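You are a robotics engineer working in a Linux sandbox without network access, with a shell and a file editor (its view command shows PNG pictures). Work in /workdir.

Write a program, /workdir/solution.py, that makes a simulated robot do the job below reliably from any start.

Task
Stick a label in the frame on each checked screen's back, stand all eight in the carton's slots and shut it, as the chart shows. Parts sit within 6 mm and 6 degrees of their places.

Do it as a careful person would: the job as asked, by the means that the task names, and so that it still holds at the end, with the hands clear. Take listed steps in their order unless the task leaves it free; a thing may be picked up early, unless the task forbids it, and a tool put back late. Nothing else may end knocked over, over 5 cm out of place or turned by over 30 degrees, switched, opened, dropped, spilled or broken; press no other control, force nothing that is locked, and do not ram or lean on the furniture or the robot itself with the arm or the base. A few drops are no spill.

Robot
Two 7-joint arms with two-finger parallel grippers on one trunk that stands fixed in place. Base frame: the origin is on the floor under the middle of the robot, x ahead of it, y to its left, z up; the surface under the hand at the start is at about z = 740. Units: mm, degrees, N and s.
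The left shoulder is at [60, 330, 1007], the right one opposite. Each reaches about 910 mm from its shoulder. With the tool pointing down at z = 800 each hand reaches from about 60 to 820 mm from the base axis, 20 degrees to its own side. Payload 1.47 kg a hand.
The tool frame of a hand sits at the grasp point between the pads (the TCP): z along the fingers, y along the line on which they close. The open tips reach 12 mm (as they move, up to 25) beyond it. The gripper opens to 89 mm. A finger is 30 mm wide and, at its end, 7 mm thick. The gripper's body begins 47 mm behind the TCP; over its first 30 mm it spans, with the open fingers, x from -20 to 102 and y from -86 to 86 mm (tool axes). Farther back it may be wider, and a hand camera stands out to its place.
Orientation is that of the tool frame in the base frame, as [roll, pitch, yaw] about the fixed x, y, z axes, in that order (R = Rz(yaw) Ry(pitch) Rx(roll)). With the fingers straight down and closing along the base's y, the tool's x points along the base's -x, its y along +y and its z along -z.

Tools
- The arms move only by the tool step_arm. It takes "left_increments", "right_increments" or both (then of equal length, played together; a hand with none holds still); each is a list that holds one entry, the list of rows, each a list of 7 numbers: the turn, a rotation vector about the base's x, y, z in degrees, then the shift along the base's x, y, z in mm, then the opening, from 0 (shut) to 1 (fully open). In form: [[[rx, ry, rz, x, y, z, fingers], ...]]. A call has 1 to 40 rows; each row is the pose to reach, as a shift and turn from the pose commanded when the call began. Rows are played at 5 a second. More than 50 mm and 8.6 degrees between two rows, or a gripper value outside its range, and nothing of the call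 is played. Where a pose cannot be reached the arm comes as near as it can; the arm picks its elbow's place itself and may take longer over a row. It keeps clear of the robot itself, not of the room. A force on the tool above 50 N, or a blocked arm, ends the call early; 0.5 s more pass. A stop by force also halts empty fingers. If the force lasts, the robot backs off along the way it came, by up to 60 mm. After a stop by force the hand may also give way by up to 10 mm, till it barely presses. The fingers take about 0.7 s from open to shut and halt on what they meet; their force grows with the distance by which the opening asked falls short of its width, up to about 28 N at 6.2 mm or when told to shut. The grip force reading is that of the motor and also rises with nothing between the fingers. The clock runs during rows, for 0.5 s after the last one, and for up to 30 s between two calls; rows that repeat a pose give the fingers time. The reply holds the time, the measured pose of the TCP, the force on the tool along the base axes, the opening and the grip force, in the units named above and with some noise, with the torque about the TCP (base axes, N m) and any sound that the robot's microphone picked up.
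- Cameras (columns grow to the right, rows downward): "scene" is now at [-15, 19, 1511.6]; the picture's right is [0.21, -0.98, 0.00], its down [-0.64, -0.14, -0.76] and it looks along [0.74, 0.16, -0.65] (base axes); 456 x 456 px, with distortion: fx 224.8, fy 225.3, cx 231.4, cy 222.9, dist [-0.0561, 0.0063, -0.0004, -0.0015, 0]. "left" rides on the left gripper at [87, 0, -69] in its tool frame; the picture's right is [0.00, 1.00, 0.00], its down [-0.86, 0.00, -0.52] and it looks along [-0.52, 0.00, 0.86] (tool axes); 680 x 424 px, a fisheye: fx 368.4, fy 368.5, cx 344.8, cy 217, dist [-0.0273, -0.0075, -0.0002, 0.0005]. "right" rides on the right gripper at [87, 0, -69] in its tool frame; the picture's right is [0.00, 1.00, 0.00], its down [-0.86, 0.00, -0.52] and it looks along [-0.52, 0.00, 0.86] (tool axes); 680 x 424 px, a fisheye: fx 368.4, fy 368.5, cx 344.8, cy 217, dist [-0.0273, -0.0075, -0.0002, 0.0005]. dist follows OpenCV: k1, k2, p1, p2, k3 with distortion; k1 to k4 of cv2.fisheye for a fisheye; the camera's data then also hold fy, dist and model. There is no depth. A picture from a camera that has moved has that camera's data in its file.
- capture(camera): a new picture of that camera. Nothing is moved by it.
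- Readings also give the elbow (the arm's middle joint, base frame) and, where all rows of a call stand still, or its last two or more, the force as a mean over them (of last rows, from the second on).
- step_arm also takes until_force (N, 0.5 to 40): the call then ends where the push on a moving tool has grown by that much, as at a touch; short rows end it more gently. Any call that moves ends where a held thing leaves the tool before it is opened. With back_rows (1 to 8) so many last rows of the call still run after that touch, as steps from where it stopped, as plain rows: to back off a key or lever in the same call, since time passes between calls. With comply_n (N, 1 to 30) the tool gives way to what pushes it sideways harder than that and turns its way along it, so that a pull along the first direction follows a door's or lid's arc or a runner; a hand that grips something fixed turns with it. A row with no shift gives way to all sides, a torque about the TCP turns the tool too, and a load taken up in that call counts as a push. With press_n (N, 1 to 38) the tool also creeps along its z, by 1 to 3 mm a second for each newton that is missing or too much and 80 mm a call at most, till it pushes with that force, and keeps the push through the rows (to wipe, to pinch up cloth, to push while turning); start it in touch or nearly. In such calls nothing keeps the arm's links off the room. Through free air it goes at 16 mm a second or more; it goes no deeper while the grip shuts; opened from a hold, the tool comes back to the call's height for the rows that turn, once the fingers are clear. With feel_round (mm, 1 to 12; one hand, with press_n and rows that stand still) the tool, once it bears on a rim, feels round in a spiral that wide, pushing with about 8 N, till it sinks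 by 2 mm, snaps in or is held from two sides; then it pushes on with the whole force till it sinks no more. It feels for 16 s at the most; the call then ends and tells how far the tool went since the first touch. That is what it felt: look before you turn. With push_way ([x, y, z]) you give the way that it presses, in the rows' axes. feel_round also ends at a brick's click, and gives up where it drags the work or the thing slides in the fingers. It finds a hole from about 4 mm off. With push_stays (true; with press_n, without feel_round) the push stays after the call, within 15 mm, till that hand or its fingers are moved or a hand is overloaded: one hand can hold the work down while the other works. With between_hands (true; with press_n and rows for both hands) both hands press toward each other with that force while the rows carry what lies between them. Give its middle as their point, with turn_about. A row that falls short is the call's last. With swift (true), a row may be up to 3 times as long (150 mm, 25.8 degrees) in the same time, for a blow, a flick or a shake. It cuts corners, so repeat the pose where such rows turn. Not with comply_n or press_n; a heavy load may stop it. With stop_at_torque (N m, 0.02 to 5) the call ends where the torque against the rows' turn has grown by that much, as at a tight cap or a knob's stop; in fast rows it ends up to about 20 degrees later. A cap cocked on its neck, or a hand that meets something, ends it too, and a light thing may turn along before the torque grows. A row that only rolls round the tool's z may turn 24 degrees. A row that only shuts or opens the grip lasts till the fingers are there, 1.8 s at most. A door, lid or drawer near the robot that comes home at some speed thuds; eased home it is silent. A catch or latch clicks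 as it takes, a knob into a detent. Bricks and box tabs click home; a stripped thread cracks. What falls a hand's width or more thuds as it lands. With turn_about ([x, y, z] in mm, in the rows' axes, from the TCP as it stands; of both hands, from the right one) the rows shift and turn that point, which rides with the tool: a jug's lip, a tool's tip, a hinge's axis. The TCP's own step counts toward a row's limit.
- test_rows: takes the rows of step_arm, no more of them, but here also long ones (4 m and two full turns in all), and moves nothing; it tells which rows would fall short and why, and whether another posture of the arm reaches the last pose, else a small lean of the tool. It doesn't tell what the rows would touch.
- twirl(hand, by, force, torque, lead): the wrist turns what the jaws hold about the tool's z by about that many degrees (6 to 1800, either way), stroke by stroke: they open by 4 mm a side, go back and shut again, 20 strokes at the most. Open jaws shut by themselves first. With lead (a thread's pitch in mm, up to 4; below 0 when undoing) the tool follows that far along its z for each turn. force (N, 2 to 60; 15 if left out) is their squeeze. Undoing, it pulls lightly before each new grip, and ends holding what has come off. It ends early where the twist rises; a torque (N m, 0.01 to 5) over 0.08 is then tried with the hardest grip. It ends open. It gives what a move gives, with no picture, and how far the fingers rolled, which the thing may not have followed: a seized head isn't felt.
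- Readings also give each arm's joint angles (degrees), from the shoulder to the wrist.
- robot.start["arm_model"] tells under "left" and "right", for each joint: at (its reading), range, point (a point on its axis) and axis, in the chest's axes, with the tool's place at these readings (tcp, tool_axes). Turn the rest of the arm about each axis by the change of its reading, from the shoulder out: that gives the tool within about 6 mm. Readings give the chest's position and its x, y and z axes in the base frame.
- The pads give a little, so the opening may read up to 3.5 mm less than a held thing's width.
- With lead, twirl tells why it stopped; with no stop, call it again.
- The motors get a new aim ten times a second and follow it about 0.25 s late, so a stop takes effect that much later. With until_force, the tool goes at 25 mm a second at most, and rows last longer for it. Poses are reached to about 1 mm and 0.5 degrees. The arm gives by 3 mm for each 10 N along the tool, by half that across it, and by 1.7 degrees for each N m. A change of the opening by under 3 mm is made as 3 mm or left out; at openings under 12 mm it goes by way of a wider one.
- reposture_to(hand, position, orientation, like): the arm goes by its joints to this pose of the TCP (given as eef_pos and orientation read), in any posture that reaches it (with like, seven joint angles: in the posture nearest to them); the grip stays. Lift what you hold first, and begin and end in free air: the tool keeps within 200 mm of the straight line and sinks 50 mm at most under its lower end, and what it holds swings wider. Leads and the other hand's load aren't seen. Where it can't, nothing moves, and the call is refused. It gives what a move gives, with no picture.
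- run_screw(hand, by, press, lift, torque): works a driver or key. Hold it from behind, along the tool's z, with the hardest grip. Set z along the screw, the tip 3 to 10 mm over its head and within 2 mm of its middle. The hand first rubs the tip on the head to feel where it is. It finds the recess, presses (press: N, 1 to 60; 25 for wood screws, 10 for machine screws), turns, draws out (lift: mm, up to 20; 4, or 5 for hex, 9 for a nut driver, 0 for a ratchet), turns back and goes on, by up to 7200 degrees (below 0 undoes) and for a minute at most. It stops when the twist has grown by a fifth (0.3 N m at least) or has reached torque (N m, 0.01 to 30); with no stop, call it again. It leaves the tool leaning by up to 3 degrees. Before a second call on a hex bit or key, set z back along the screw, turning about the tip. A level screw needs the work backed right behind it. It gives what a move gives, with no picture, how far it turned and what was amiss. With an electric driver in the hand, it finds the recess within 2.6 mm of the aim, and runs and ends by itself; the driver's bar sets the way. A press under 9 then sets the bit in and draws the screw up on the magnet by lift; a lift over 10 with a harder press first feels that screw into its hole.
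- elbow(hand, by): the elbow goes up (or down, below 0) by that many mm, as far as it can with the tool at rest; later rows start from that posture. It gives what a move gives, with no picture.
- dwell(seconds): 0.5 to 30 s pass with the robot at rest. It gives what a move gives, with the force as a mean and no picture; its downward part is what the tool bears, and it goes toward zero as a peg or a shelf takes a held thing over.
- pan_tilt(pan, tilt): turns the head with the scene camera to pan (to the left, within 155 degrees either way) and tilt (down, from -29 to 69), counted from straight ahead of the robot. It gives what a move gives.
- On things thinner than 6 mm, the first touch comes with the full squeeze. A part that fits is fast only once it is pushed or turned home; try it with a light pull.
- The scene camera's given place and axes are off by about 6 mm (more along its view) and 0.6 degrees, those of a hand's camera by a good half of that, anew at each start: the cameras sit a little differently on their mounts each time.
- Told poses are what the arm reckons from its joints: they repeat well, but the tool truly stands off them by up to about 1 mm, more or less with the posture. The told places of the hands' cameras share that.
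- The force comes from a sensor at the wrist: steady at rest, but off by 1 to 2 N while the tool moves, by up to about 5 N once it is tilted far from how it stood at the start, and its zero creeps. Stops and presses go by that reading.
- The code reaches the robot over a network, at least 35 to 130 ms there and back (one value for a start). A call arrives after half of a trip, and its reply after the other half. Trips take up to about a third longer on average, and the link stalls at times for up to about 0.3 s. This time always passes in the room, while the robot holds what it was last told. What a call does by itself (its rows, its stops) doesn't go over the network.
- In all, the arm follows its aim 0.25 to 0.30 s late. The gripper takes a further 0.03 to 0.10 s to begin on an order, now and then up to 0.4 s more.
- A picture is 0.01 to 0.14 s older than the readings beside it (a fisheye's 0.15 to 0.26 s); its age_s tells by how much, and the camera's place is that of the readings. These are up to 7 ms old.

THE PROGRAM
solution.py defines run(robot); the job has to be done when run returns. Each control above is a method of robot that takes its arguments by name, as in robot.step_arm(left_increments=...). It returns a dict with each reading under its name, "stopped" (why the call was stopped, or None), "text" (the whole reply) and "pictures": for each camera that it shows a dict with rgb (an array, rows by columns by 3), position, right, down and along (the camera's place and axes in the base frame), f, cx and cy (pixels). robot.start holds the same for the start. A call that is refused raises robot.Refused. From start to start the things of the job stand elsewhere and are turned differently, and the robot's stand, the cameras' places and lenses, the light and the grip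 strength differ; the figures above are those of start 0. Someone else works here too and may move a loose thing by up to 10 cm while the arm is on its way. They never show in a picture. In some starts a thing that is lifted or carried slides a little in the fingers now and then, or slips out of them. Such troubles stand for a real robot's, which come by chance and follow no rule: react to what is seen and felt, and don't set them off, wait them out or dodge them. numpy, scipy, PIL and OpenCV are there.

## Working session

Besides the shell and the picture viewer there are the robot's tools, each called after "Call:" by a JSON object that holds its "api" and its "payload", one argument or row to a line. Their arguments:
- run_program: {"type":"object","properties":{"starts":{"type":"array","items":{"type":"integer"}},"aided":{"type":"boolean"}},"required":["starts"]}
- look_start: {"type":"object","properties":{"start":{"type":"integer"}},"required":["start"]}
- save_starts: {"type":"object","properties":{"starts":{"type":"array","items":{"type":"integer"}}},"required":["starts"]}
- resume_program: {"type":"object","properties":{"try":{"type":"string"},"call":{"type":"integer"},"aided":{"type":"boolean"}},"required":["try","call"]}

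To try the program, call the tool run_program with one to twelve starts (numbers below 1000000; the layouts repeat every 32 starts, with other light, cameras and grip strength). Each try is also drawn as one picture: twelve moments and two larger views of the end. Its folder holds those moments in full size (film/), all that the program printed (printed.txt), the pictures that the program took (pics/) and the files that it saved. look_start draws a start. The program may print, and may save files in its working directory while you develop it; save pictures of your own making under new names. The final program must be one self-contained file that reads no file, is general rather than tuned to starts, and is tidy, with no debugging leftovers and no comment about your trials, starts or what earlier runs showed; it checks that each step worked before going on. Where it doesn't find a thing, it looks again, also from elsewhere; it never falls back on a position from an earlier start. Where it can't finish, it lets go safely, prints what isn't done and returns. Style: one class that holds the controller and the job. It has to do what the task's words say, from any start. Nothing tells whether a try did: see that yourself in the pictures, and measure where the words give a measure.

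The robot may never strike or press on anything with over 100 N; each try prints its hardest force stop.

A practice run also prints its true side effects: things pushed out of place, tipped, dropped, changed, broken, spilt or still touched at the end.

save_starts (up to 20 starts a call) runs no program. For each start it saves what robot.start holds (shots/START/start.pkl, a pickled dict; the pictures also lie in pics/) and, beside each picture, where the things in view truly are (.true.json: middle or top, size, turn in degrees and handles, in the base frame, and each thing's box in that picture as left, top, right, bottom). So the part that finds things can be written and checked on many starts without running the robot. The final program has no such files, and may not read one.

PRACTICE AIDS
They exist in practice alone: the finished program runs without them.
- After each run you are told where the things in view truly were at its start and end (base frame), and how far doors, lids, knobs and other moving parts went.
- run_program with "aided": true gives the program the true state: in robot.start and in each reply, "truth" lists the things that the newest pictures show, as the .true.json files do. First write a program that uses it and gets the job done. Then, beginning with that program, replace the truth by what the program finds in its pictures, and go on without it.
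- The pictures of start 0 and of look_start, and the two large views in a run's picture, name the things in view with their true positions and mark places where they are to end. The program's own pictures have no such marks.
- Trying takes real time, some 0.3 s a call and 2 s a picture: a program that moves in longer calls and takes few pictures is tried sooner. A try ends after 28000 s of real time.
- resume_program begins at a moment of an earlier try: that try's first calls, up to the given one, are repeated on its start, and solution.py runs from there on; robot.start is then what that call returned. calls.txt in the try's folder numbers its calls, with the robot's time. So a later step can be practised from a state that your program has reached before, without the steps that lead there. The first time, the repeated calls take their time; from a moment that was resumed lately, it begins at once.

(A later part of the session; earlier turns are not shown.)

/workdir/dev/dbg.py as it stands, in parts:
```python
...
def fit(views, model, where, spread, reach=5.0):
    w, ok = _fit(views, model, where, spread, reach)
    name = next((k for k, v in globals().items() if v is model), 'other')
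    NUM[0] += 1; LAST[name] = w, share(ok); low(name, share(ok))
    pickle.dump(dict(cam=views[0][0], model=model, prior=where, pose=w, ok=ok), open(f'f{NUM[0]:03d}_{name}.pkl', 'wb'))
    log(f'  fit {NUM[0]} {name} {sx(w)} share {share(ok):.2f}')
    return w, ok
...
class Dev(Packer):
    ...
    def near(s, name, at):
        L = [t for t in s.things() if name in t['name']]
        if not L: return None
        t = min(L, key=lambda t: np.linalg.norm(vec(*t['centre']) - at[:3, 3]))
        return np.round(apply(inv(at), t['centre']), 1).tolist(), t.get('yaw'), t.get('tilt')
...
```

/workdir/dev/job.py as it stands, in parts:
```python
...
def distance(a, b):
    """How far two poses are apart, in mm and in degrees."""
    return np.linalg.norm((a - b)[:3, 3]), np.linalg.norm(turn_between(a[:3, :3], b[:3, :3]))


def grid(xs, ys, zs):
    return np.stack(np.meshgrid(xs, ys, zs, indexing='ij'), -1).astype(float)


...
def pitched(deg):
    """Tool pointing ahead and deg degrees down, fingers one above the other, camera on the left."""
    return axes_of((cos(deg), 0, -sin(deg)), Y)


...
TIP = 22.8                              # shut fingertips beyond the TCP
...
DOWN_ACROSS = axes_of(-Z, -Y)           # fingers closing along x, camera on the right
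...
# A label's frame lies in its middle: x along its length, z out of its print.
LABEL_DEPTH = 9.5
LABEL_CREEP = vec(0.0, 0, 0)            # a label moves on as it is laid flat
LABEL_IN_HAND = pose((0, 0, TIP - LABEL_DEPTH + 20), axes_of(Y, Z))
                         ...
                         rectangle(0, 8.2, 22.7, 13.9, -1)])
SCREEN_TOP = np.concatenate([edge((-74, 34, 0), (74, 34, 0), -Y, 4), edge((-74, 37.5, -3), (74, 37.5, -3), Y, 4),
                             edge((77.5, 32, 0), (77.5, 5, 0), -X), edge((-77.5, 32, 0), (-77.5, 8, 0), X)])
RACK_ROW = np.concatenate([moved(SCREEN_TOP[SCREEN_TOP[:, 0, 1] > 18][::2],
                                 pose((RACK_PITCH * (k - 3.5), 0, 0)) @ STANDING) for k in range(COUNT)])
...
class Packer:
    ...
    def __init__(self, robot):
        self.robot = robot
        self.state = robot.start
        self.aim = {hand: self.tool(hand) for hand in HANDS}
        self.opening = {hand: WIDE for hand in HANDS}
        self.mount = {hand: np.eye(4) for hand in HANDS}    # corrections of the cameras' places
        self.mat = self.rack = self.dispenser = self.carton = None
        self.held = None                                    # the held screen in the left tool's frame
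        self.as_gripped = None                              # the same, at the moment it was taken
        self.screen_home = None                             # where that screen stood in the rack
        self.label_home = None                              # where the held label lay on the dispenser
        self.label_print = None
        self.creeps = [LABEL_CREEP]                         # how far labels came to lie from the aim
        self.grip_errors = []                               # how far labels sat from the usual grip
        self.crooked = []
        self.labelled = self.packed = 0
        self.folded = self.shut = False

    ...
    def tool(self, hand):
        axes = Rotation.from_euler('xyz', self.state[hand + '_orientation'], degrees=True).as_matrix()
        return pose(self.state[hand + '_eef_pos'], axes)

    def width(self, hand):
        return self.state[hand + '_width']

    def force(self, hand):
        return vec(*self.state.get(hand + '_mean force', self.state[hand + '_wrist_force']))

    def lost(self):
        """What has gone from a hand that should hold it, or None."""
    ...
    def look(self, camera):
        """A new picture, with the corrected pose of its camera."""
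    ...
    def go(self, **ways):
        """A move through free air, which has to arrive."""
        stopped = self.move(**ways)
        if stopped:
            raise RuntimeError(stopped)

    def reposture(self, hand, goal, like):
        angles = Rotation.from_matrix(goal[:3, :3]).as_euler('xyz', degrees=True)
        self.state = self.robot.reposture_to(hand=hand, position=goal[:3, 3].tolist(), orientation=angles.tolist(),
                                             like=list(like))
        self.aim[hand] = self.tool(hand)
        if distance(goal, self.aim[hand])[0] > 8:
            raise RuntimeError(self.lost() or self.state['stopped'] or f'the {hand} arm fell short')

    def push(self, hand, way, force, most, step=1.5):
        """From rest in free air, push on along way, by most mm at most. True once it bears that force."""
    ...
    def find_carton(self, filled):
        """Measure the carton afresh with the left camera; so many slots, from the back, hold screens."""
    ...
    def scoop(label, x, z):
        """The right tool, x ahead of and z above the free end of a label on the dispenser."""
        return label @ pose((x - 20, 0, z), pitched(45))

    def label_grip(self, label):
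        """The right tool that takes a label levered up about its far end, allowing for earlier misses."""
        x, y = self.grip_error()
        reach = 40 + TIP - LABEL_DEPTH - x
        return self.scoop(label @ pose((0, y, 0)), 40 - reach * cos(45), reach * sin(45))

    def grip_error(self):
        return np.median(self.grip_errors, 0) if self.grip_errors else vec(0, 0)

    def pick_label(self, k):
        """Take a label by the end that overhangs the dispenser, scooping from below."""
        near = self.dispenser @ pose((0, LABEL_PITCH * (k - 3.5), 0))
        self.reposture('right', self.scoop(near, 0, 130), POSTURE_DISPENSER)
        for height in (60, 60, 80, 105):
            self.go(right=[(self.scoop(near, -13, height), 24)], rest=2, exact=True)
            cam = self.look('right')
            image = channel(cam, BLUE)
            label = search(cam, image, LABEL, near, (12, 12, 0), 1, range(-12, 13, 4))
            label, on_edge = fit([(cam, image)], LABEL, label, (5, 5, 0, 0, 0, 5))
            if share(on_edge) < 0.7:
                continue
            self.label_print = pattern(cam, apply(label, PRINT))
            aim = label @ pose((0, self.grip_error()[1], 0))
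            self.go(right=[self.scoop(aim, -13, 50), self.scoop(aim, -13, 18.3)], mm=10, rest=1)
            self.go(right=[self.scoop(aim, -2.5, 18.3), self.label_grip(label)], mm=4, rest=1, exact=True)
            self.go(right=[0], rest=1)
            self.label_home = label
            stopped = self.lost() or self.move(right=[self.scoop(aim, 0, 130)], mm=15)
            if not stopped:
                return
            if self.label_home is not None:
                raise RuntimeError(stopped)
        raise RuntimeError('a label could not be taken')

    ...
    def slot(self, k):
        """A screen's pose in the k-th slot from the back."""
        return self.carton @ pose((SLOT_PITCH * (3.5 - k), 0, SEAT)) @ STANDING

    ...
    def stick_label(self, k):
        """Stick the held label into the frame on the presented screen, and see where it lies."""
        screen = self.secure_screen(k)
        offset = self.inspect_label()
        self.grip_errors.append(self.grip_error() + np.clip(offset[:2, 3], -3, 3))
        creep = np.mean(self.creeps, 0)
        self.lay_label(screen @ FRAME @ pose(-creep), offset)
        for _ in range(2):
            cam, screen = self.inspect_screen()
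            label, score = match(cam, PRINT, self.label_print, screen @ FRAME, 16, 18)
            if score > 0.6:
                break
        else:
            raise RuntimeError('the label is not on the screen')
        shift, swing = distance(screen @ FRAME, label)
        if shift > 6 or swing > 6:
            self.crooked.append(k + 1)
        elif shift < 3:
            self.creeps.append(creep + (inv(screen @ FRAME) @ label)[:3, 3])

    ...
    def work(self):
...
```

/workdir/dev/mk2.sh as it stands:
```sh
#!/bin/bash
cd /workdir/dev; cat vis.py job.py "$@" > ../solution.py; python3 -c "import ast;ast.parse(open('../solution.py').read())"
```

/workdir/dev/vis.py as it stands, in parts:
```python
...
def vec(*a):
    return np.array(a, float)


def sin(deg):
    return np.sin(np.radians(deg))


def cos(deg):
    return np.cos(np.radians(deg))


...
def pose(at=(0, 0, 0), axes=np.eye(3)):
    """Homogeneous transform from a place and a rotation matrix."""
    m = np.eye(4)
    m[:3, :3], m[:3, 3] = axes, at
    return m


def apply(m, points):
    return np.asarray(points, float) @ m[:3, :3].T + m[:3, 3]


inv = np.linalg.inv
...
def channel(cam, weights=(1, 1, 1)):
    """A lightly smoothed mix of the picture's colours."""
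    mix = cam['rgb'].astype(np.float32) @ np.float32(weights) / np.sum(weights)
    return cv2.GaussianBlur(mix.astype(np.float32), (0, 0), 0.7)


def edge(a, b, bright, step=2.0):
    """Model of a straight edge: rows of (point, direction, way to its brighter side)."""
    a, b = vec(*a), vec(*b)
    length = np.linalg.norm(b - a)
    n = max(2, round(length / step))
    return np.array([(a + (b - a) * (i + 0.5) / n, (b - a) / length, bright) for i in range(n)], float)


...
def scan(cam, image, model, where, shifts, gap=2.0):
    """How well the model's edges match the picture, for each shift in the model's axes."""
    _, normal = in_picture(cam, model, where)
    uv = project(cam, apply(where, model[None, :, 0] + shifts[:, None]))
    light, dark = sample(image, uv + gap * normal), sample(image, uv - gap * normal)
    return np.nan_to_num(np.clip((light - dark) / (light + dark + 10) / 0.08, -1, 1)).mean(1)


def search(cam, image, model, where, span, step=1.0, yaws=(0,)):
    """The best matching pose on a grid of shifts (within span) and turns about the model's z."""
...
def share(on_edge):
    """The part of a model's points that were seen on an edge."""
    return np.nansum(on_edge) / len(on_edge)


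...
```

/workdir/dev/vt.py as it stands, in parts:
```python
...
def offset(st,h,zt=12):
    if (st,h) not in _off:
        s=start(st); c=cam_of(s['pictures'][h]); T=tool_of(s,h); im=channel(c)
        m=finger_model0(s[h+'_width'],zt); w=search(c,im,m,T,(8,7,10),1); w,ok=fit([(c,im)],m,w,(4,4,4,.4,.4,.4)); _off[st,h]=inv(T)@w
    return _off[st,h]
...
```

```bash
cd /workdir/dev; python3 - <<'E'
s=open('job.py').read()
def rep(a,b):
    global s
    assert s.count(a)==1,(a,s.count(a)); s=s.replace(a,b)
rep('''SCREEN_TOP = np.concatenate([edge((-74, 34, 0), (74, 34, 0), -Y, 4), edge((-74, 37.5, -3), (74, 37.5, -3), Y, 4),
                             edge((77.5, 32, 0), (77.5, 5, 0), -X), edge((-77.5, 32, 0), (-77.5, 8, 0), X)])
''','''PLATE_TOP = np.concatenate([edge((-74, 34, 0), (74, 34, 0), -Y, 4), edge((77.5, 32, 0), (77.5, 5, 0), -X),
                            edge((-77.5, 32, 0), (-77.5, 8, 0), X)])
SCREEN_TOP = np.concatenate([PLATE_TOP, edge((-74, 37.5, -3), (74, 37.5, -3), Y, 4)])
''')
rep('''        for _ in range(2):
            cam = self.find_carton(k + 1)
            image = channel(cam)
            screen = search(cam, image, SCREEN_TOP, self.slot(k), (4, 0, 4))
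            _, on_edge = fit([(cam, image)], SCREEN_TOP, screen, (3, 0.3, 3, 1, 1, 0.3), 3)
            if share(on_edge) > 0.4:
                return
        raise RuntimeError('the screen is not seated in its slot')
''','''        if not self.is_seated(k):
            raise RuntimeError('the screen is not seated in its slot')

    def is_seated(self, k):
        """Whether the top of a screen shows where it stands when it is home in the k-th slot."""
        play = grid(np.arange(-5, 5.1, 0.5), [0], np.arange(-4, 4.1, 0.5)).reshape(-1, 3)
        cam = self.find_carton(k + 1)
        for view in (None, (-115, 10, 130), (-95, 40, 150)):
            if view:
                self.go(left=[self.carton @ pose(view, DOWN_ACROSS)], rest=2)
                cam = self.look('left')
            if scan(cam, channel(cam), PLATE_TOP, self.slot(k), play, 3).max() > 0.8:
                return True
        return False
''')
rep("LABEL_DEPTH = 9.5\n","LABEL_DEPTH = 6.8\n")
rep('''        """The right tool that takes a label levered up about its far end, allowing for earlier misses."""
        x, y = self.grip_error()
        reach = 40 + TIP - LABEL_DEPTH - x
        return self.scoop(label @ pose((0, y, 0)), 40 - reach * cos(45), reach * sin(45))

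    def grip_error(self):
        return np.median(self.grip_errors, 0) if self.grip_errors else vec(0, 0)
''','''        """The right tool that takes a label levered up about its far end."""
        reach = 40 + TIP - LABEL_DEPTH
        return self.scoop(label, 40 - reach * cos(45), reach * sin(45))

    def grip_error(self):
        """How far labels have sat from the usual grip, which the next scoop allows for."""
        return np.clip(np.median(self.grip_errors, 0), -3, 3)
''')
rep("self.grip_errors = []                               # how far labels sat from the usual grip","self.grip_errors = [vec(0, 0, 0)]")
rep('''            aim = label @ pose((0, self.grip_error()[1], 0))
            self.go(right=[self.scoop(aim, -13, 50), self.scoop(aim, -13, 18.3)], mm=10, rest=1)
            self.go(right=[self.scoop(aim, -2.5, 18.3), self.label_grip(label)], mm=4, rest=1, exact=True)
            self.go(right=[0], rest=1)
            self.label_home = label
''','''            aim = label @ pose(self.grip_error())
            self.go(right=[self.scoop(aim, -13, 50), self.scoop(aim, -13, 18.3)], mm=10, rest=1)
            self.go(right=[self.scoop(aim, -2.5, 18.3), self.label_grip(aim)], mm=4, rest=1, exact=True)
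            self.go(right=[0], rest=1)
            self.label_home = aim
''')
rep("self.grip_errors.append(self.grip_error() + np.clip(offset[:2, 3], -3, 3))","self.grip_errors.append(self.grip_error() + offset[:3, 3])")
open('job.py','w').write(s)
E
cat > x7.py <<'E'
class Exp(Dev):
    def lay_label(self, place, offset):
        place = place @ pose(np.mean(self.creeps, 0))
        depth = LABEL_DEPTH - offset[0, 3]
        askew = LABEL_IN_HAND @ pose((offset[0, 3], 0, 0)) @ inv(offset) @ inv(LABEL_IN_HAND)
        def at(pitch, gap, slope, x=0, z=0):
            axes = pitched(pitch)
            end = vec(20 - 40 * cos(slope) + x, 0, 40 * sin(slope) + z)
            return place @ pose(end + (depth - 23.2) * axes[:, 2] + gap / 2 * axes[:, 1], axes) @ askew, gap
        out = []
        def st(tag):
            F = self.force('right')[2]
            tip = apply(inv(place) @ self.tool('right'), (0, 0, 23.2))
            self.look('right')
            c, yaw, t = self.near('label', place)
            out.append(f"{tag}:F{F:.1f} z{tip[2]:.1f} t{t} far{c[0] + 20 * cos(t):.1f} y{c[1]:.0f}/{(yaw + 180) % 180 - 90:.0f}")
        self.go(right=[at(45, 0, 45, z=12)], mm=20, rest=1)
        self.go(right=[at(45, 0, 45, z=0.3)], mm=4, rest=1, exact=True)
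        self.label_home = None
        g = (28, 24)[self.packed % 2]
        self.go(right=[g], rest=1)
        slope = np.degrees(np.arctan2(depth, g)) + 5
        self.go(right=[at(45, g, max(slope, 29)), at(60, g, slope + 3), at(75, g, slope), at(90, g, slope)], mm=3, deg=5, rest=3); st('b90')
        self.go(right=[at(90, g, slope, x=-0.7)], rest=3)
        ok = self.push('right', -Z, 5.5, 10); st(f'load{ok:d}')
        self.go(right=[g + 4], rest=2); st('off')
        self.go(right=[pose((0, 0, -1.5)) @ self.aim['right']], rest=2); st('more')
        here = inv(place) @ self.aim['right']
        self.go(right=[pose((0, 0, 8)) @ self.aim['right']], mm=4); st('up')
        for x in (-15.5,):
            self.go(right=[(place @ pose((x, here[1, 3], 27), pitched(90)), 14)], mm=5, rest=3)
            if not self.push('right', -Z, 5.5, 12, 2):
                raise RuntimeError('the label could not be pressed on')
            self.go(right=[place @ pose((x, here[1, 3], 28), pitched(90))], mm=5)
        print(f'  g{g} d{depth:.1f}', ' | '.join(out))
def run(robot):
    Exp(robot).work()
E
./mk2.sh dbg.py x7.py
```

```text
(no output)
```

Call:
{"api": "run_program", "payload": {
  "starts": [12,1],
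  "aided": true
}}

```text
start 12: the program ran to its end; ended at 846 s after 539 calls; force stops 0; side effects: none; picture: runs/029_start12/film.png
truly, at the start (base frame, mm): checked screen middle [355.0, 380.0, 783.0], turned 0.0 degrees; stock label middle [437.0, -78.0, 815.0], turned -90.0 degrees; checked screen middle [385.0, 380.0, 783.0], turned 0.0 degrees; stock label middle [437.0, -110.0, 815.0], turned -90.0 degrees; checked screen middle [415.0, 380.0, 783.0], turned 0.0 degrees; stock label middle [437.0, -142.0, 815.0], turned -90.0 degrees; checked screen middle [445.0, 380.0, 783.0], turned 0.0 degrees; stock label middle [437.0, -174.0, 815.0], turned -90.0 degrees; checked screen middle [475.0, 380.0, 783.0], turned 0.0 degrees; stock label middle [437.0, -206.0, 815.0], turned -90.0 degrees; checked screen middle [505.0, 380.0, 783.0], turned 0.0 degrees; stock label middle [437.0, -238.0, 815.0], turned -90.0 degrees; checked screen middle [535.0, 380.0, 783.0], turned 0.0 degrees; stock label middle [437.0, -270.0, 815.0], turned -90.0 degrees; checked screen middle [565.0, 380.0, 783.0], turned 0.0 degrees; stock label middle [437.0, -302.0, 815.0], turned -90.0 degrees
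truly, at the end (base frame, mm): checked screen middle [560.0, 100.0, 781.0], turned 6.0 degrees; stock label middle [454.0, 98.0, 792.0], turned 90.0 degrees; checked screen middle [545.0, 99.0, 781.0], turned 6.0 degrees; stock label middle [468.0, 101.0, 792.0], turned -89.0 degrees; checked screen middle [530.0, 99.0, 781.0], turned 6.0 degrees; checked screen middle [515.0, 100.0, 781.0], turned 6.0 degrees; stock label middle [498.0, 100.0, 792.0], turned 90.0 degrees; checked screen middle [500.0, 99.0, 781.0], turned 7.0 degrees; stock label middle [513.0, 99.0, 791.0], turned 88.0 degrees; checked screen middle [485.0, 99.0, 781.0], turned 6.0 degrees; checked screen middle [470.0, 100.0, 781.0], turned 6.0 degrees; checked screen middle [456.0, 100.0, 781.0], turned 6.0 degrees; slotted screen carton left dust flap middle [505.0, 166.0, 824.0], turned to 1.0 degrees (shut 0.0, open 150.0); slotted screen carton lid middle [507.0, 100.0, 826.0], turned to -0.0 degrees (shut 0.0, open 175.0); slotted screen carton tuck flap middle [440.0, 100.0, 815.0], turned to 4.5 degrees (shut 4.0, open 90.0); slotted screen carton right dust flap middle [505.0, 34.0, 824.0], turned to 1.0 degrees (shut 0.0, open 150.0)
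truly, parts that move: slotted screen carton left dust flap turns from 0 (shut) to 150 (open) degrees: 1 at the start, 1 to 1 on the way, 1 at the end; slotted screen carton lid turns from 0 (shut) to 175 (open) degrees: -0 at the start, -0 to -0 on the way, -0 at the end; slotted screen carton tuck flap turns from 4 (shut) to 90 (open) degrees: 4.5 at the start, 4.5 to 4.5 on the way, 4.5 at the end; slotted screen carton right dust flap turns from 0 (shut) to 150 (open) degrees: 1 at the start, 1 to 1 on the way, 1 at the end
90:F0.1 z5.4 t19 far19.6 y1/-2 | load1:F4.8 z1.6 t10 far20.4 y1/0 | off:F0.4 z2.5 t0 far20.7 y1/0 | more:F3.0 z-0.4 t1 far20.7 y1/0 | up:F-0.1 z5.3 t0 far21.7 y1/0
!! t=132 k=1 stick_label/stick_label/secure_screen/inspect_screen slide [1.5 -3.1 4.4]
  g24 d6.9 b90:F0.0 z7.4 t22 far20.2 y2/3 | load1:F5.1 z2.3 t12 far21.3 y2/4 | off:F0.4 z4.1 t0 far21.7 y2/4 | more:F2.7 z0.2 t2 far21.7 y2/4 | up:F0.0 z7.0 t1 far21.7 y2/4
!! t=173 k=1 stick_label/stick_label/inspect_screen slide [1.2 -2.9 4.5]
  g28 d6.1 b90:F0.1 z5.5 t19 far20.4 y1/0 | load1:F5.0 z1.2 t11 far21.1 y1/0 | off:F0.4 z2.5 t0 far21.5 y-0/1 | more:F2.6 z-0.2 t1 far20.5 y-0/1 | up:F0.1 z5.3 t0 far21.5 y-0/1
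  g24 d6.3 b90:F-0.1 z7.4 t21 far19.7 y2/0 | load1:F4.7 z1.3 t5 far21.9 y2/0 | off:F4.0 z0.7 t6 far21.9 y1/0 | more:F4.3 z0.4 t5 far21.9 y2/0 | up:F-0.3 z5.7 t0 far22.0 y1/0
!! t=391 k=4 pick_label/pick_label stopped in row 5 (right hand): the held thing left the tool; the commanded  [] w 8.0 0.4 at [[418.0, -175.3, 906.8]]
!! t=412 k=4 stick_label/stick_label/secure_screen/inspect_screen slide [0.1 -2.3 3.1]
  g28 d7.5 b90:F-0.1 z6.5 t22 far19.1 y2/2 | load1:F5.0 z1.7 t15 far19.9 y2/2 | off:F0.2 z3.3 t1 far20.6 y2/3 | more:F3.0 z-0.3 t2 far20.6 y2/3 | up:F-0.2 z5.8 t1 far20.6 y2/3
!! t=451 k=4 stick_label/stick_label/inspect_screen slide [0.1 -2.3 3.2]
  g24 d6.3 b90:F-0.1 z7.0 t21 far20.1 y0/-2 | load1:F5.5 z-1.0 t2 far23.4 y2/0 | off:F0.9 z1.5 t1 far23.4 y2/0 | more:F5.5 z-1.2 t2 far23.4 y2/0 | up:F-0.3 z2.6 t0 far23.4 y2/-1
!! t=569 k=5 stow_screen/lower_screen stopped in row 17 (left hand): the force on the tool changed by as much as  [] w 2.9 13.7 at [[485.5, 59.6, 835.5]]
  g28 d7.3 b90:F-0.2 z5.7 t20 far19.1 y0/1 | load1:F5.1 z2.2 t15 far20.6 y1/0 | off:F2.9 z1.0 t0 far20.2 y1/0 | more:F3.0 z0.2 t1 far20.2 y1/0 | up:F-0.4 z6.0 t0 far20.2 y1/0
  g24 d6.3 b90:F0.0 z7.3 t21 far19.2 y1/-1 | load1:F4.8 z0.2 t2 far22.5 y2/-1 | off:F3.0 z0.5 t2 far22.5 y1/-1 | more:F5.9 z-1.0 t2 far22.5 y2/-1 | up:F-0.1 z4.0 t0 far21.5 y1/-1
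!! t=760 k=7 stow_screen/lower_screen stopped in row 17 (left hand): the force on the tool changed by as much as  [] w 2.9 13.7 at [[455.5, 58.4, 835.5]]
labels [0.7 1.3 0.5] [0.8 2 -1] [0.3 0.7 -2.5] [0.6 1.7 -0.5] [-0.4 1.8 -1] [2.3 1.6 -2.5] [-1.2 2 0] [1.6 1.9 -2.5]
low {'MAT': 0.89, 'other': 0.7, 'RACK_ROW': 0.78, 'LABEL_ROW': 0.9, 'LABEL': 0.96, 'SCREEN_TOP': 0.63, 'SCREEN': 0.73, 'match': 0.91} t=846
All eight screens are labelled and packed, and the carton is shut.

start 1: the program ran to its end; ended at 505 s after 339 calls; force stops 0; side effects: lcd label is still touched; picture: runs/029_start1/film.png
truly, at the start (base frame, mm): checked screen middle [355.0, 430.0, 783.0], turned 0.0 degrees; stock label middle [437.0, -28.0, 815.0], turned -90.0 degrees; checked screen middle [385.0, 430.0, 783.0], turned 0.0 degrees; stock label middle [437.0, -60.0, 815.0], turned -90.0 degrees; checked screen middle [415.0, 430.0, 783.0], turned 0.0 degrees; stock label middle [437.0, -92.0, 815.0], turned -90.0 degrees; checked screen middle [445.0, 430.0, 783.0], turned 0.0 degrees; stock label middle [437.0, -124.0, 815.0], turned -90.0 degrees; checked screen middle [475.0, 430.0, 783.0], turned 0.0 degrees; stock label middle [437.0, -156.0, 815.0], turned -90.0 degrees; checked screen middle [505.0, 430.0, 783.0], turned 0.0 degrees; stock label middle [437.0, -188.0, 815.0], turned -90.0 degrees; checked screen middle [535.0, 430.0, 783.0], turned 0.0 degrees; stock label middle [437.0, -220.0, 815.0], turned -90.0 degrees; checked screen middle [565.0, 430.0, 783.0], turned 0.0 degrees; stock label middle [437.0, -252.0, 815.0], turned -90.0 degrees
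truly, at the end (base frame, mm): checked screen middle [559.0, 148.0, 781.0], turned 179.0 degrees; stock label middle [437.0, -28.0, 815.0], turned -90.0 degrees; checked screen middle [544.0, 149.0, 781.0], turned 179.0 degrees; stock label middle [437.0, -60.0, 815.0], turned -90.0 degrees; checked screen middle [530.0, 149.0, 781.0], turned 179.0 degrees; stock label middle [423.0, -101.0, 910.0], turned -107.0 degrees; checked screen middle [516.0, 150.0, 781.0], turned -180.0 degrees; stock label middle [498.0, 150.0, 792.0], turned -91.0 degrees; checked screen middle [500.0, 150.0, 781.0], turned 179.0 degrees; stock label middle [515.0, 146.0, 793.0], turned 174.0 degrees; checked screen middle [505.0, 429.0, 783.0], turned 95.0 degrees; checked screen middle [535.0, 430.0, 783.0], turned 0.0 degrees; checked screen middle [565.0, 430.0, 783.0], turned 0.0 degrees; slotted screen carton left dust flap middle [504.0, 253.0, 837.0], turned to 142.1 degrees (shut 0.0, open 150.0); slotted screen carton right dust flap middle [505.0, 46.0, 837.0], turned to 142.1 degrees (shut 0.0, open 150.0); slotted screen carton lid middle [616.0, 150.0, 878.0], turned to 127.7 degrees (shut 0.0, open 175.0)
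truly, parts that move: slotted screen carton left dust flap turns from 0 (shut) to 150 (open) degrees: 142.1 at the start, 142.1 to 142.1 on the way, 142.1 at the end; slotted screen carton right dust flap turns from 0 (shut) to 150 (open) degrees: 142.1 at the start, 142.1 to 142.1 on the way, 142.1 at the end; slotted screen carton lid turns from 0 (shut) to 175 (open) degrees: 127.7 at the start, 127.7 to 127.7 on the way, 127.7 at the end
!! t=64 k=0 stick_label/stick_label/lay_label stopped in row 6 (right hand): the held thing left the tool; the commanded  [] w 2.9 14.3 at [[414.5, -55.3, 956.3]]
  g28 d8.1 b90:F0.2 z6.2 t22 far19.0 y1/0 | load1:F5.1 z2.3 t16 far20.7 y1/0 | off:F0.5 z4.2 t19 far18.4 y1/1 | more:F4.6 z0.7 t15 far18.8 y2/1 | up:F-0.1 z6.3 t21 far18.2 y1/2
  g24 d7.3 b90:F0.1 z7.6 t22 far20.1 y1/0 | load1:F4.9 z0.6 t1 far23.6 y1/0 | off:F0.6 z2.0 t1 far23.6 y1/0 | more:F5.2 z-0.3 t1 far22.6 y2/0 | up:F-0.3 z4.3 t0 far23.6 y1/0
!! t=185 k=1 stow_screen/lower_screen stopped in row 17 (left hand): the force on the tool changed by as much as  [] w 2.9 13.6 at [[545.3, 109.8, 835.7]]
  g28 d6.8 b90:F0.2 z6.5 t20 far19.5 y1/2 | load1:F4.9 z2.4 t10 far20.4 y2/0 | off:F0.7 z3.6 t0 far20.7 y1/0 | more:F3.4 z0.5 t1 far20.7 y2/0 | up:F0.2 z6.8 t0 far20.7 y2/0
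!! t=287 k=3 pick_label/pick_label stopped in row 5 (right hand): the held thing left the tool; the commanded  [] w 7.9 0.4 at [[416.8, -156.5, 906.9]]
!! t=309 k=3 stick_label/stick_label/secure_screen/inspect_screen slide [1.6 -1.3 3.8]
  g24 d6.6 b90:F0.5 z6.9 t21 far19.6 y1/3 | load1:F5.5 z-0.4 t2 far22.9 y2/3 | off:F0.6 z1.8 t1 far22.9 y2/3 | more:F5.6 z-1.0 t2 far21.9 y2/3 | up:F0.2 z4.3 t0 far22.9 y2/3
!! t=352 k=3 stick_label/stick_label/inspect_screen slide [1.5 -1.4 3.8]
!! t=403 k=4 stick_label/stick_label/secure_screen/inspect_screen slide [1.1 -0.5 3.1]
!! t=429 k=4 stick_label/stick_label/lay_label stopped in row 6 (right hand): the held thing left the tool; the commanded  [] w 2.9 14.1 at [[414.3, -61.4, 956.6]]
  g28 d7.1 b90:F0.0 z6.4 t21 far18.5 y2/4 | load1:F5.0 z2.3 t15 far20.0 y1/3 | off:F0.4 z3.6 t16 far18.0 y2/5 | more:F4.2 z0.7 t14 far18.2 y2/4 | up:F0.5 z6.0 t20 far16.6 y2/5
!! t=441 k=4 stick_label/stick_label/inspect_screen slide [1.2 -0.6 3.2]
!! repost present ['stopped (right hand): the held thing left the tool; the commanded pose is now the measured']
Stopped: stopped (right hand): the held thing left the tool; the commanded pose is now the measured one.
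labels [-1.6 2.4 0.5] [3.7 3 0] [1.8 2.7 0.5] [3.5 3.2 0] [-0.8 2.5 0]
low {'MAT': 1.0, 'other': 0.85, 'RACK_ROW': 0.8, 'LABEL_ROW': 1.0, 'LABEL': 0.98, 'SCREEN_TOP': 0.67, 'SCREEN': 0.69, 'match': 0.91} t=505
Not done: 3 screens have no label; 3 screens are not in their slots; the dust flaps are not folded in; the lid is not shut.
```

```bash
cd /workdir/runs; tail -32 029_start1/log.txt | cut -c1-220; grep -h '^LABEL' 02[4-9]*/log.txt | cut -c1-120 | awk '{print $2,$9,$10,$11,$15,$16,$17}' | tr '\n' ';' ; echo; for r in 02[4-9]*; do echo -n "$r "; grep -h '^LABEL 0' $r/log.txt | cut -c1-120; echo; done | grep .
```

```text
t=458.1 stow_screen/lower_screen left [499.5, 108.9, 881.3] err [-0.4 0.5 -0.6 -0.1 0.3 -0.1] F [ 0.3  0.2 -0.4] w 7.9 q [5, 12, 24, 118, -10, 53, -56]
t=459.9 stow_screen/is_seated/find_carton left [426.8, 159.6, 964.6] err [0 0.8 -0.6 0.2 0 0.1] F [-0.23  0.41  0.09] w 7.9 q [2, -13, 21, 130, 5, 62, -70]
  fit 47 other [507.9 149.6 824 0 0 -0.1] share 0.94
STATE cycle5 t=459.9
t=461.7 pick_label/pick_label repost right err [0.5 -0.1 0.3 -0.1 -0.2 0.1] [92, -30, -45, 151, -84, 50, 15]
t=463.1 pick_label/pick_label right [404.6, -92.9, 875.7] err [-1.3 0 -0.3 0.1 0.4 -0.1] F [-0.45  0.91  0.09] w 24.0 q [93, -18, -50, 154, -95, 40, 31]
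  fit 48 LABEL [438.5 -90 815.5 0 0 -0.3] share 1.00
t=465.3 pick_label/pick_label right [404.6, -93.0, 834.4] err [-0.5 0.6 -0.2 0.1 0.3 0] F [-0.1  0.4  0.5] w 24.0 q [96, -6, -54, 153, -102, 32, 44]
t=467.9 pick_label/pick_label right [417.3, -92.6, 855.0] err [-0.1 -0.4 -0.2 -0.1 0 -0.3] F [ 0.   0.7 -0.1] w 24.0 q [94, -10, -54, 152, -99, 34, 37]
t=469.2 pick_label/pick_label right [417.4, -92.6, 855.0] err [-0.1 -0.3 -0.2 -0.1 0 -0.3] F [-0.02  0.71 -0.03] w 0.4 q [94, -9, -54, 152, -99, 34, 37]
t=471.2 pick_label/pick_label right [417.3, -92.6, 945.4] err [-0.1 -0.1 0.1 -0.1 0 -0.3] F [0.  0.6 0.5] w 0.4 q [92, -30, -45, 152, -84, 50, 14]
t=473.5 pick_screen repost left err [0.9 -0.6 -0.4 -0.2 0.1 0.2] [-14, -20, -1, 131, 0, 69, -105]
t=475.9 pick_screen left [439.4, 419.0, 882.5] err [-0.5 0.5 0.5 0.1 0 -0.3] F [ 0.58  0.24 -0.26] w 16.1 q [-13, -8, 0, 141, 0, 47, -103]
  fit 49 SCREEN_TOP [504 428.7 783 69.2 -69.6 -69.5] share 0.67
t=477.6 pick_screen left [505.0, 389.3, 854.7] err [-0.6 0.2 0.6 0.2 -0.1 -0.1] F [0.4 0.4 0.2] w 16.1 q [-10, 5, 2, 131, 0, 44, -98]
t=479.2 pick_screen left [504.8, 389.3, 830.6] err [-0.6 0.4 -0.3 0.2 -0.1 -0.1] F [0.4 0.2 0. ] w 16.1 q [-10, 8, 2, 132, -1, 40, -97]
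t=480.4 pick_screen left [504.7, 389.3, 830.7] err [-0.6 0.5 -0.4 0.2 -0.1 -0.1] F [0.22 0.23 0.12] w 2.9 q [-10, 8, 2, 132, -1, 40, -97]
t=482.4 pick_screen left [504.5, 389.1, 930.5] err [-0.4 0.7 -0.2 0.1 0 -0.1] F [ 0.2  0.2 -0.5] w 2.9 q [-10, -2, 2, 125, 0, 56, -98]
t=483.6 present repost right err [-6.8 -13.2 16.5 -1.3 0.4 0.2] [105, -38, -47, 143, -80, 66, 8]
t=484.6 lift_hands right [392.2, -106.0, 1014.1] err [0.8 0 -0.1 0 0 0] F [-0.9  0.6  0.2] w 0.4 q [99, -50, -40, 152, -79, 71, 7]
t=486.0 lift_hands left [474.3, 429.2, 999.6] err [0 0.5 0.4 -0.1 0 0] F [ 0.7  0.4 -1. ] w 2.9 q [-12, -10, -1, 122, 0, 67, -104]
t=487.1 let_go/return_label repost right err [0.4 0.1 -0.5 0 0.1 -0.1] [99, -35, -51, 151, -87, 56, 15]
t=489.9 let_go/return_label right [418.4, -92.5, 854.6] err [0 0.1 0.8 -0.1 0 0] F [-0.4  0.3  1.4] w 0.4 q [108, -14, -67, 152, -100, 39, 36]
t=492.6 let_go/return_label right [404.3, -92.6, 833.2] err [-0.1 -0.4 0.4 -0.1 0 0] F [-0.1  0.6  0.9] w 24.0 q [112, -9, -70, 153, -103, 36, 43]
t=494.9 let_go/return_label right [404.7, -92.9, 945.5] err [-0.4 0.3 0.3 -0.1 0 0] F [-0.3  0.5  0.4] w 24.0 q [100, -37, -49, 153, -86, 58, 16]
t=495.9 let_go/return_screen left [505.1, 389.5, 950.7] err [-0.2 -0.4 0 0 0 0] F [ 0.4  0.1 -0.1] w 2.9 q [-10, -3, 2, 123, 0, 60, -98]
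t=496.8 let_go/return_screen/lower_screen left [504.5, 389.7, 920.5] err [-0.4 0.2 0.2 0 0 0] F [ 0.3  0.2 -0.2] w 2.9 q [-10, -1, 2, 126, 0, 54, -98]
t=497.6 let_go/return_screen/lower_screen left [504.7, 388.5, 919.4] err [0.8 0 -0.7 0 0 0] F [ 0.3  0.2 -0.6] w 2.9 q [-10, -1, 2, 126, 0, 54, -98]
t=501.8 let_go/return_screen/lower_screen left [505.1, 388.7, 831.8] err [0.6 -0.4 -0.1 0 0.1 0] F [ 0.1  0.3 -0.5] w 2.9 q [-9, 8, 2, 132, 0, 40, -97]
t=503.0 let_go/return_screen/lower_screen left [505.0, 388.7, 831.8] err [0.6 -0.3 -0.1 0 0.1 0] F [ 0.28  0.38 -0.06] w 7.9 q [-9, 8, 2, 132, 0, 40, -97]
t=504.2 let_go/return_screen/lower_screen left [504.4, 389.0, 877.1] err [0.3 0.3 -0.4 0 0 0] F [ 0.3  0.2 -0.3] w 7.9 q [-9, 3, 2, 130, 0, 47, -98]
t=505.2 let_go/return_screen left [504.5, 389.1, 936.6] err [0.2 0.2 0.1 0 0 0] F [ 0.5  0.4 -0.3] w 7.9 q [-9, -2, 2, 125, 0, 57, -98]
0 inhand [0.2 2 label [-0.7 0.2;0 inhand [0.5 0 label [4.5 0.2;0 inhand [2.5 -1.8 label [2.5 1.2;1 inhand [1.9 -2.6 label [9.4 -7.5;2 inhand [2.5 -3 label [11 -0.5;3 inhand [2.6 -2.4 label [-2.5 0.5;4 inhand [1.5 -2.5 label [11 -0.3;5 inhand [1.9 -2.6 label [11 0.5;0 inhand [0.8 1 label [4.5 2.3;1 inhand [1 0.7 label [5.1 1.8;0 inhand [2.3 -1.6 label [7.5 1.3;1 inhand [2.5 -0.4 label [-1.7 0;2 inhand [3.2 -0.4 label [-1 1.5;3 inhand [3.8 -1.3 label [-0.2 1.5;4 inhand [2.8 0.5 label [6.7 -0.6;5 inhand [2.5 -1 label [-1.7 2.5;6 inhand [2.5 -0.7 label [7.7 0.8;7 inhand [2.8 0.5 label [-0.8 2.5;0 inhand [2.6 1.9 label [-0.5 -1;1 inhand [4 -1.8 label [-0.5 -0.5;2 inhand [3.4 -1.2 label [0 0.2;3 inhand [2.5 0.2 label [7.3 1.4;4 inhand [2.5 1 label [0 -0.8;5 inhand [2.2 -0.1 label [-0.5 0;6 inhand [3.3 -1.2 label [-1.1 1.4;7 inhand [2.8 0 label [1 1;0 inhand [-1.3 -2.2 label [-1.6 2.4;1 inhand [-0.5 -2.2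 label [3.7 3;2 inhand [0 -0.2 label [1.8 2.7;3 inhand [0.2 -1 label [3.5 3.2;4 inhand [-0.3 -0.2 label [-0.8 2.5;0 inhand [0.9 -2.5 label [0.7 1.3;1 inhand [-0.1 -2 label [0.8 2;2 inhand [0.7 -0.5 label [0.3 0.7;3 inhand [0.5 0.3 label [0.6 1.7;4 inhand [-0.7 -0.5 label [-0.4 1.8;5 inhand [0.5 0 label [2.3 1.6;6 inhand [-0.5 -0.2 label [-1.2 2;7 inhand [0.5 -0.5 label [1.6 1.9;
024_start0 
024_start13 
025_start0 LABEL 0 lean 0 held [0.9 -1.1 -0.1] inhand [0.2 2 0] 0.91 -> label [-0.7 0.2 -1.5] 0.91
025_start13 LABEL 0 lean 30 held [0.4 1.2 -0.1] inhand [0.5 0 0.5] 0.94 -> label [4.5 0.2 2.5] 0.94
026_start12 LABEL 0 lean 0 held [-0.3 2 -0.2] inhand [2.5 -1.8 -0.5] 0.93 -> label [2.5 1.2 0] 0.83
026_start5 LABEL 0 lean 0 held [-0.4 0.5 0] inhand [0.8 1 -1] 0.94 -> label [4.5 2.3 -2] 0.83
027_start12 
028_start12 LABEL 0 lean 0 held [-0.3 1.5 -0.5] inhand [2.3 -1.6 0.5] 0.93 -> label [7.5 1.3 -1] 0.92
028_start5 LABEL 0 lean 0 held [-0.7 0.4 0.1] inhand [2.6 1.9 -2.5] 0.93 -> label [-0.5 -1 -0.5] 0.93
029_start1 LABEL 0 lean 0 held [-0.2 2.2 0.1] inhand [-1.3 -2.2 0] 0.91 -> label [-1.6 2.4 0.5] 0.93
029_start12 LABEL 0 lean 0 held [-0.3 1.9 -0.1] inhand [0.9 -2.5 -1] 0.92 -> label [0.7 1.3 0.5] 0.92
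```

```bash
cd /workdir/runs; grep -h '^LABEL\|^!!.*left the tool' 029*/log.txt | cut -c1-120; grep -c 'left the tool' 02*/log.txt; grep -h 'left the tool' 02*/log.txt | cut -c1-170; ls 029_start1/film | head -30
```

```text
!! t=64 k=0 stick_label/stick_label/lay_label stopped in row 6 (right hand): the held thing left the tool; the commanded
LABEL 0 lean 0 held [-0.2 2.2 0.1] inhand [-1.3 -2.2 0] 0.91 -> label [-1.6 2.4 0.5] 0.93
LABEL 1 lean 0 held [0.2 2.4 0] inhand [-0.5 -2.2 -0.5] 0.93 -> label [3.7 3 0] 0.93
LABEL 2 lean 0 held [0.1 2.6 0] inhand [0 -0.2 -0.5] 0.92 -> label [1.8 2.7 0.5] 0.93
!! t=287 k=3 pick_label/pick_label stopped in row 5 (right hand): the held thing left the tool; the commanded  [] w 7.9 
LABEL 3 lean 0 held [1.5 -1.4 3.8] inhand [0.2 -1 -2] 0.92 -> label [3.5 3.2 0] 0.92
!! t=429 k=4 stick_label/stick_label/lay_label stopped in row 6 (right hand): the held thing left the tool; the commande
LABEL 4 lean 0 held [1.2 -0.6 3.2] inhand [-0.3 -0.2 -0.5] 0.92 -> label [-0.8 2.5 0] 0.93
LABEL 0 lean 0 held [-0.3 1.9 -0.1] inhand [0.9 -2.5 -1] 0.92 -> label [0.7 1.3 0.5] 0.92
LABEL 1 lean 0 held [1.2 -2.9 4.5] inhand [-0.1 -2 -2.5] 0.92 -> label [0.8 2 -1] 0.93
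LABEL 2 lean 0 held [0.2 -0.5 2] inhand [0.7 -0.5 -1] 0.91 -> label [0.3 0.7 -2.5] 0.92
LABEL 3 lean 0 held [-0.4 1.4 0] inhand [0.5 0.3 0.5] 0.92 -> label [0.6 1.7 -0.5] 0.93
!! t=391 k=4 pick_label/pick_label stopped in row 5 (right hand): the held thing left the tool; the commanded  [] w 8.0 
LABEL 4 lean 0 held [0.1 -2.3 3.2] inhand [-0.7 -0.5 -2.5] 0.93 -> label [-0.4 1.8 -1] 0.93
LABEL 5 lean 0 held [-0.5 1.4 -0.3] inhand [0.5 0 -2] 0.92 -> label [2.3 1.6 -2.5] 0.93
LABEL 6 lean 0 held [-0.6 1.4 0.1] inhand [-0.5 -0.2 0.5] 0.93 -> label [-1.2 2 0] 0.94
LABEL 7 lean 0 held [-0.7 1.2 0] inhand [0.5 -0.5 -2] 0.93 -> label [1.6 1.9 -2.5] 0.93
021_start1/log.txt:0
021_start12/log.txt:0
021_start2/log.txt:0
021_start3/log.txt:0
021_start4/log.txt:0
021_start5/log.txt:0
022_start0/log.txt:0
022_start13/log.txt:0
023_start0/log.txt:0
024_start0/log.txt:0
024_start13/log.txt:0
025_start0/log.txt:0
025_start13/log.txt:1
026_start12/log.txt:5
026_start5/log.txt:3
027_start12/log.txt:0
028_start12/log.txt:4
028_start5/log.txt:1
029_start1/log.txt:3
029_start12/log.txt:1
!! t=18 k=0 pick_label/pick_label stopped in row 4 (right hand): the held thing left the tool; the commanded  [] w 15.6 0.4 at [[567.0, -401.4, 904.4]]
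!! t=61 k=0 stick_label/stick_label/lay_label stopped in row 6 (right hand): the held thing left the tool; the commanded  [] w 2.9 14.1 at [[430.4, -57.0, 954.7]]
!! t=140 k=1 stick_label/stick_label/lay_label stopped in row 3 (right hand): the held thing left the tool; the commanded  [] w 2.9 14.1 at [[431.9, -57.7, 962.7]]
!! t=378 k=4 stick_label/stick_label/lay_label stopped in row 3 (right hand): the held thing left the tool; the commanded  [] w 2.9 16.0 at [[431.0, -58.2, 962.9]]
!! t=379 k=4 stick_label/stick_label/lay_label stopped in row 1 (right hand): the held thing left the tool; the commanded  [] w 2.9 12.7 at [[430.9, -57.1, 962.8]]
!! t=461 k=5 stick_label/stick_label/lay_label stopped in row 6 (right hand): the held thing left the tool; the commanded  [] w 2.9 14.4 at [[431.1, -57.4, 955.5]]
!! t=60 k=0 stick_label/stick_label/lay_label stopped in row 1 (right hand): the held thing left the tool; the commanded  [] w 2.9 14.7 at [[430.6, -58.8, 963.5]]
!! t=144 k=1 stick_label/stick_label/lay_label stopped in row 6 (right hand): the held thing left the tool; the commanded  [] w 2.9 13.6 at [[430.6, -59.2, 955.0]]
!! t=228 k=2 stick_label/stick_label/lay_label stopped in row 3 (right hand): the held thing left the tool; the commanded  [] w 2.9 12.8 at [[431.4, -59.1, 965.3]]
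!! t=70 k=0 stick_label/stick_label/lay_label stopped in row 4 (right hand): the held thing left the tool; the commanded  [] w 2.9 14.1 at [[426.1, -56.3, 956.8]]
!! t=448 k=4 stick_label/stick_label/lay_label stopped in row 4 (right hand): the held thing left the tool; the commanded  [] w 2.9 14.1 at [[425.1, -60.0, 957.0]]
!! t=636 k=6 stick_label/stick_label/lay_label stopped in row 4 (right hand): the held thing left the tool; the commanded  [] w 2.9 16.0 at [[426.3, -58.5, 957.5]]
!! t=704 k=7 pick_label/pick_label stopped in row 4 (right hand): the held thing left the tool; the commanded  [] w 8.0 0.4 at [[419.9, -80.6, 896.9]]
!! t=344 k=3 stick_label/stick_label/lay_label/push stopped in row 1 (right hand): the held thing left the tool; the commanded  [] w 2.9 13.6 at [[426.2, -59.6, 956.4]]
!! t=64 k=0 stick_label/stick_label/lay_label stopped in row 6 (right hand): the held thing left the tool; the commanded  [] w 2.9 14.3 at [[414.5, -55.3, 956.3]]
!! t=287 k=3 pick_label/pick_label stopped in row 5 (right hand): the held thing left the tool; the commanded  [] w 7.9 0.4 at [[416.8, -156.5, 906.9]]
!! t=429 k=4 stick_label/stick_label/lay_label stopped in row 6 (right hand): the held thing left the tool; the commanded  [] w 2.9 14.1 at [[414.3, -61.4, 956.6]]
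!! t=391 k=4 pick_label/pick_label stopped in row 5 (right hand): the held thing left the tool; the commanded  [] w 8.0 0.4 at [[418.0, -175.3, 906.8]]
00_0s.png
01_18s.png
02_49s.png
03_72s.png
04_97s.png
05_125s.png
06_166s.png
07_209s.png
08_260s.png
09_324s.png
10_425s.png
11_505s.png
```

```bash
cd /workdir/dev; python3 - <<'E'
s=open('job.py').read()
def rep(a,b):
    global s
    assert s.count(a)==1,(a,s.count(a)); s=s.replace(a,b)
rep('''        angles = Rotation.from_matrix(goal[:3, :3]).as_euler('xyz', degrees=True)
        self.state = self.robot.reposture_to(hand=hand, position=goal[:3, 3].tolist(), orientation=angles.tolist(),
                                             like=list(like))
        self.aim[hand] = self.tool(hand)
        if distance(goal, self.aim[hand])[0] > 8:
            raise RuntimeError(self.lost() or self.state['stopped'] or f'the {hand} arm fell short')
''','''        """Take a hand to a pose by its joints, in the posture nearest to like."""
        angles = Rotation.from_matrix(goal[:3, :3]).as_euler('xyz', degrees=True)
        for _ in range(8):
            self.state = self.robot.reposture_to(hand=hand, position=goal[:3, 3].tolist(),
                                                 orientation=angles.tolist(), like=list(like))
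            self.aim[hand] = self.tool(hand)
            stopped = self.lost() or self.state['stopped']
            if not stopped and distance(goal, self.aim[hand])[0] < 8:
                return
            if 'left the tool' not in str(stopped):
                break
        raise RuntimeError(stopped or f'the {hand} arm fell short')
''')
open('job.py','w').write(s)
E
cat > x7.py <<'E'
class Exp(Dev):
    def lay_label(self, place, offset):
        place = place @ pose(np.mean(self.creeps, 0))
        depth = LABEL_DEPTH - offset[0, 3]
        askew = LABEL_IN_HAND @ pose((offset[0, 3], 0, 0)) @ inv(offset) @ inv(LABEL_IN_HAND)
        def at(pitch, gap, slope, x=0, z=0):
            axes = pitched(pitch)
            end = vec(20 - 40 * cos(slope) + x, 0, 40 * sin(slope) + z)
            return place @ pose(end + (depth - 23.2) * axes[:, 2] + gap / 2 * axes[:, 1], axes) @ askew, gap
        out = []
        def st(tag):
            F = self.force('right')[2]
            tip = apply(inv(place) @ self.tool('right'), (0, -self.width('right') / 2, 23.2))
            self.look('right')
            c, yaw, t = self.near('label', place)
            out.append(f"{tag}:F{F:.1f} x{tip[0]:.1f} z{tip[2]:.1f} t{t} far{c[0] + 20 * cos(t):.1f}")
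        self.go(right=[at(45, 0, 45, z=12)], mm=20, rest=1)
        self.go(right=[at(45, 0, 45, z=0.3)], mm=4, rest=1, exact=True)
        self.label_home = None
        g = (24, 20)[self.packed % 2]
        self.go(right=[g], rest=1)
        slope = np.degrees(np.arctan2(depth, g)) + 5
        self.go(right=[at(45, g, max(slope, 31)), at(60, g, slope + 3), at(75, g, slope), at(90, g, slope, 0.5)], mm=3, deg=5, rest=3); st('b90')
        ok = self.push('right', place[:3, :3] @ vec(-0.4, 0, -0.92), 5.5, 14); st(f'load{ok:d}')
        here = inv(place) @ self.aim['right']
        self.go(right=[pose((0, 0, 7)) @ self.aim['right']], mm=4); st('up')
        for x in (-15.5, 0):
            self.go(right=[(place @ pose((x, here[1, 3], 27), pitched(90)), 14)], mm=5, rest=3)
            if not self.push('right', -Z, 5.5, 12, 2):
                raise RuntimeError('the label could not be pressed on')
            self.go(right=[place @ pose((x, here[1, 3], 28), pitched(90))], mm=5)
        print(f'  g{g} d{depth:.1f}', ' | '.join(out))
def run(robot):
    Exp(robot).work()
E
./mk2.sh dbg.py x7.py
```

```text
(no output)
```

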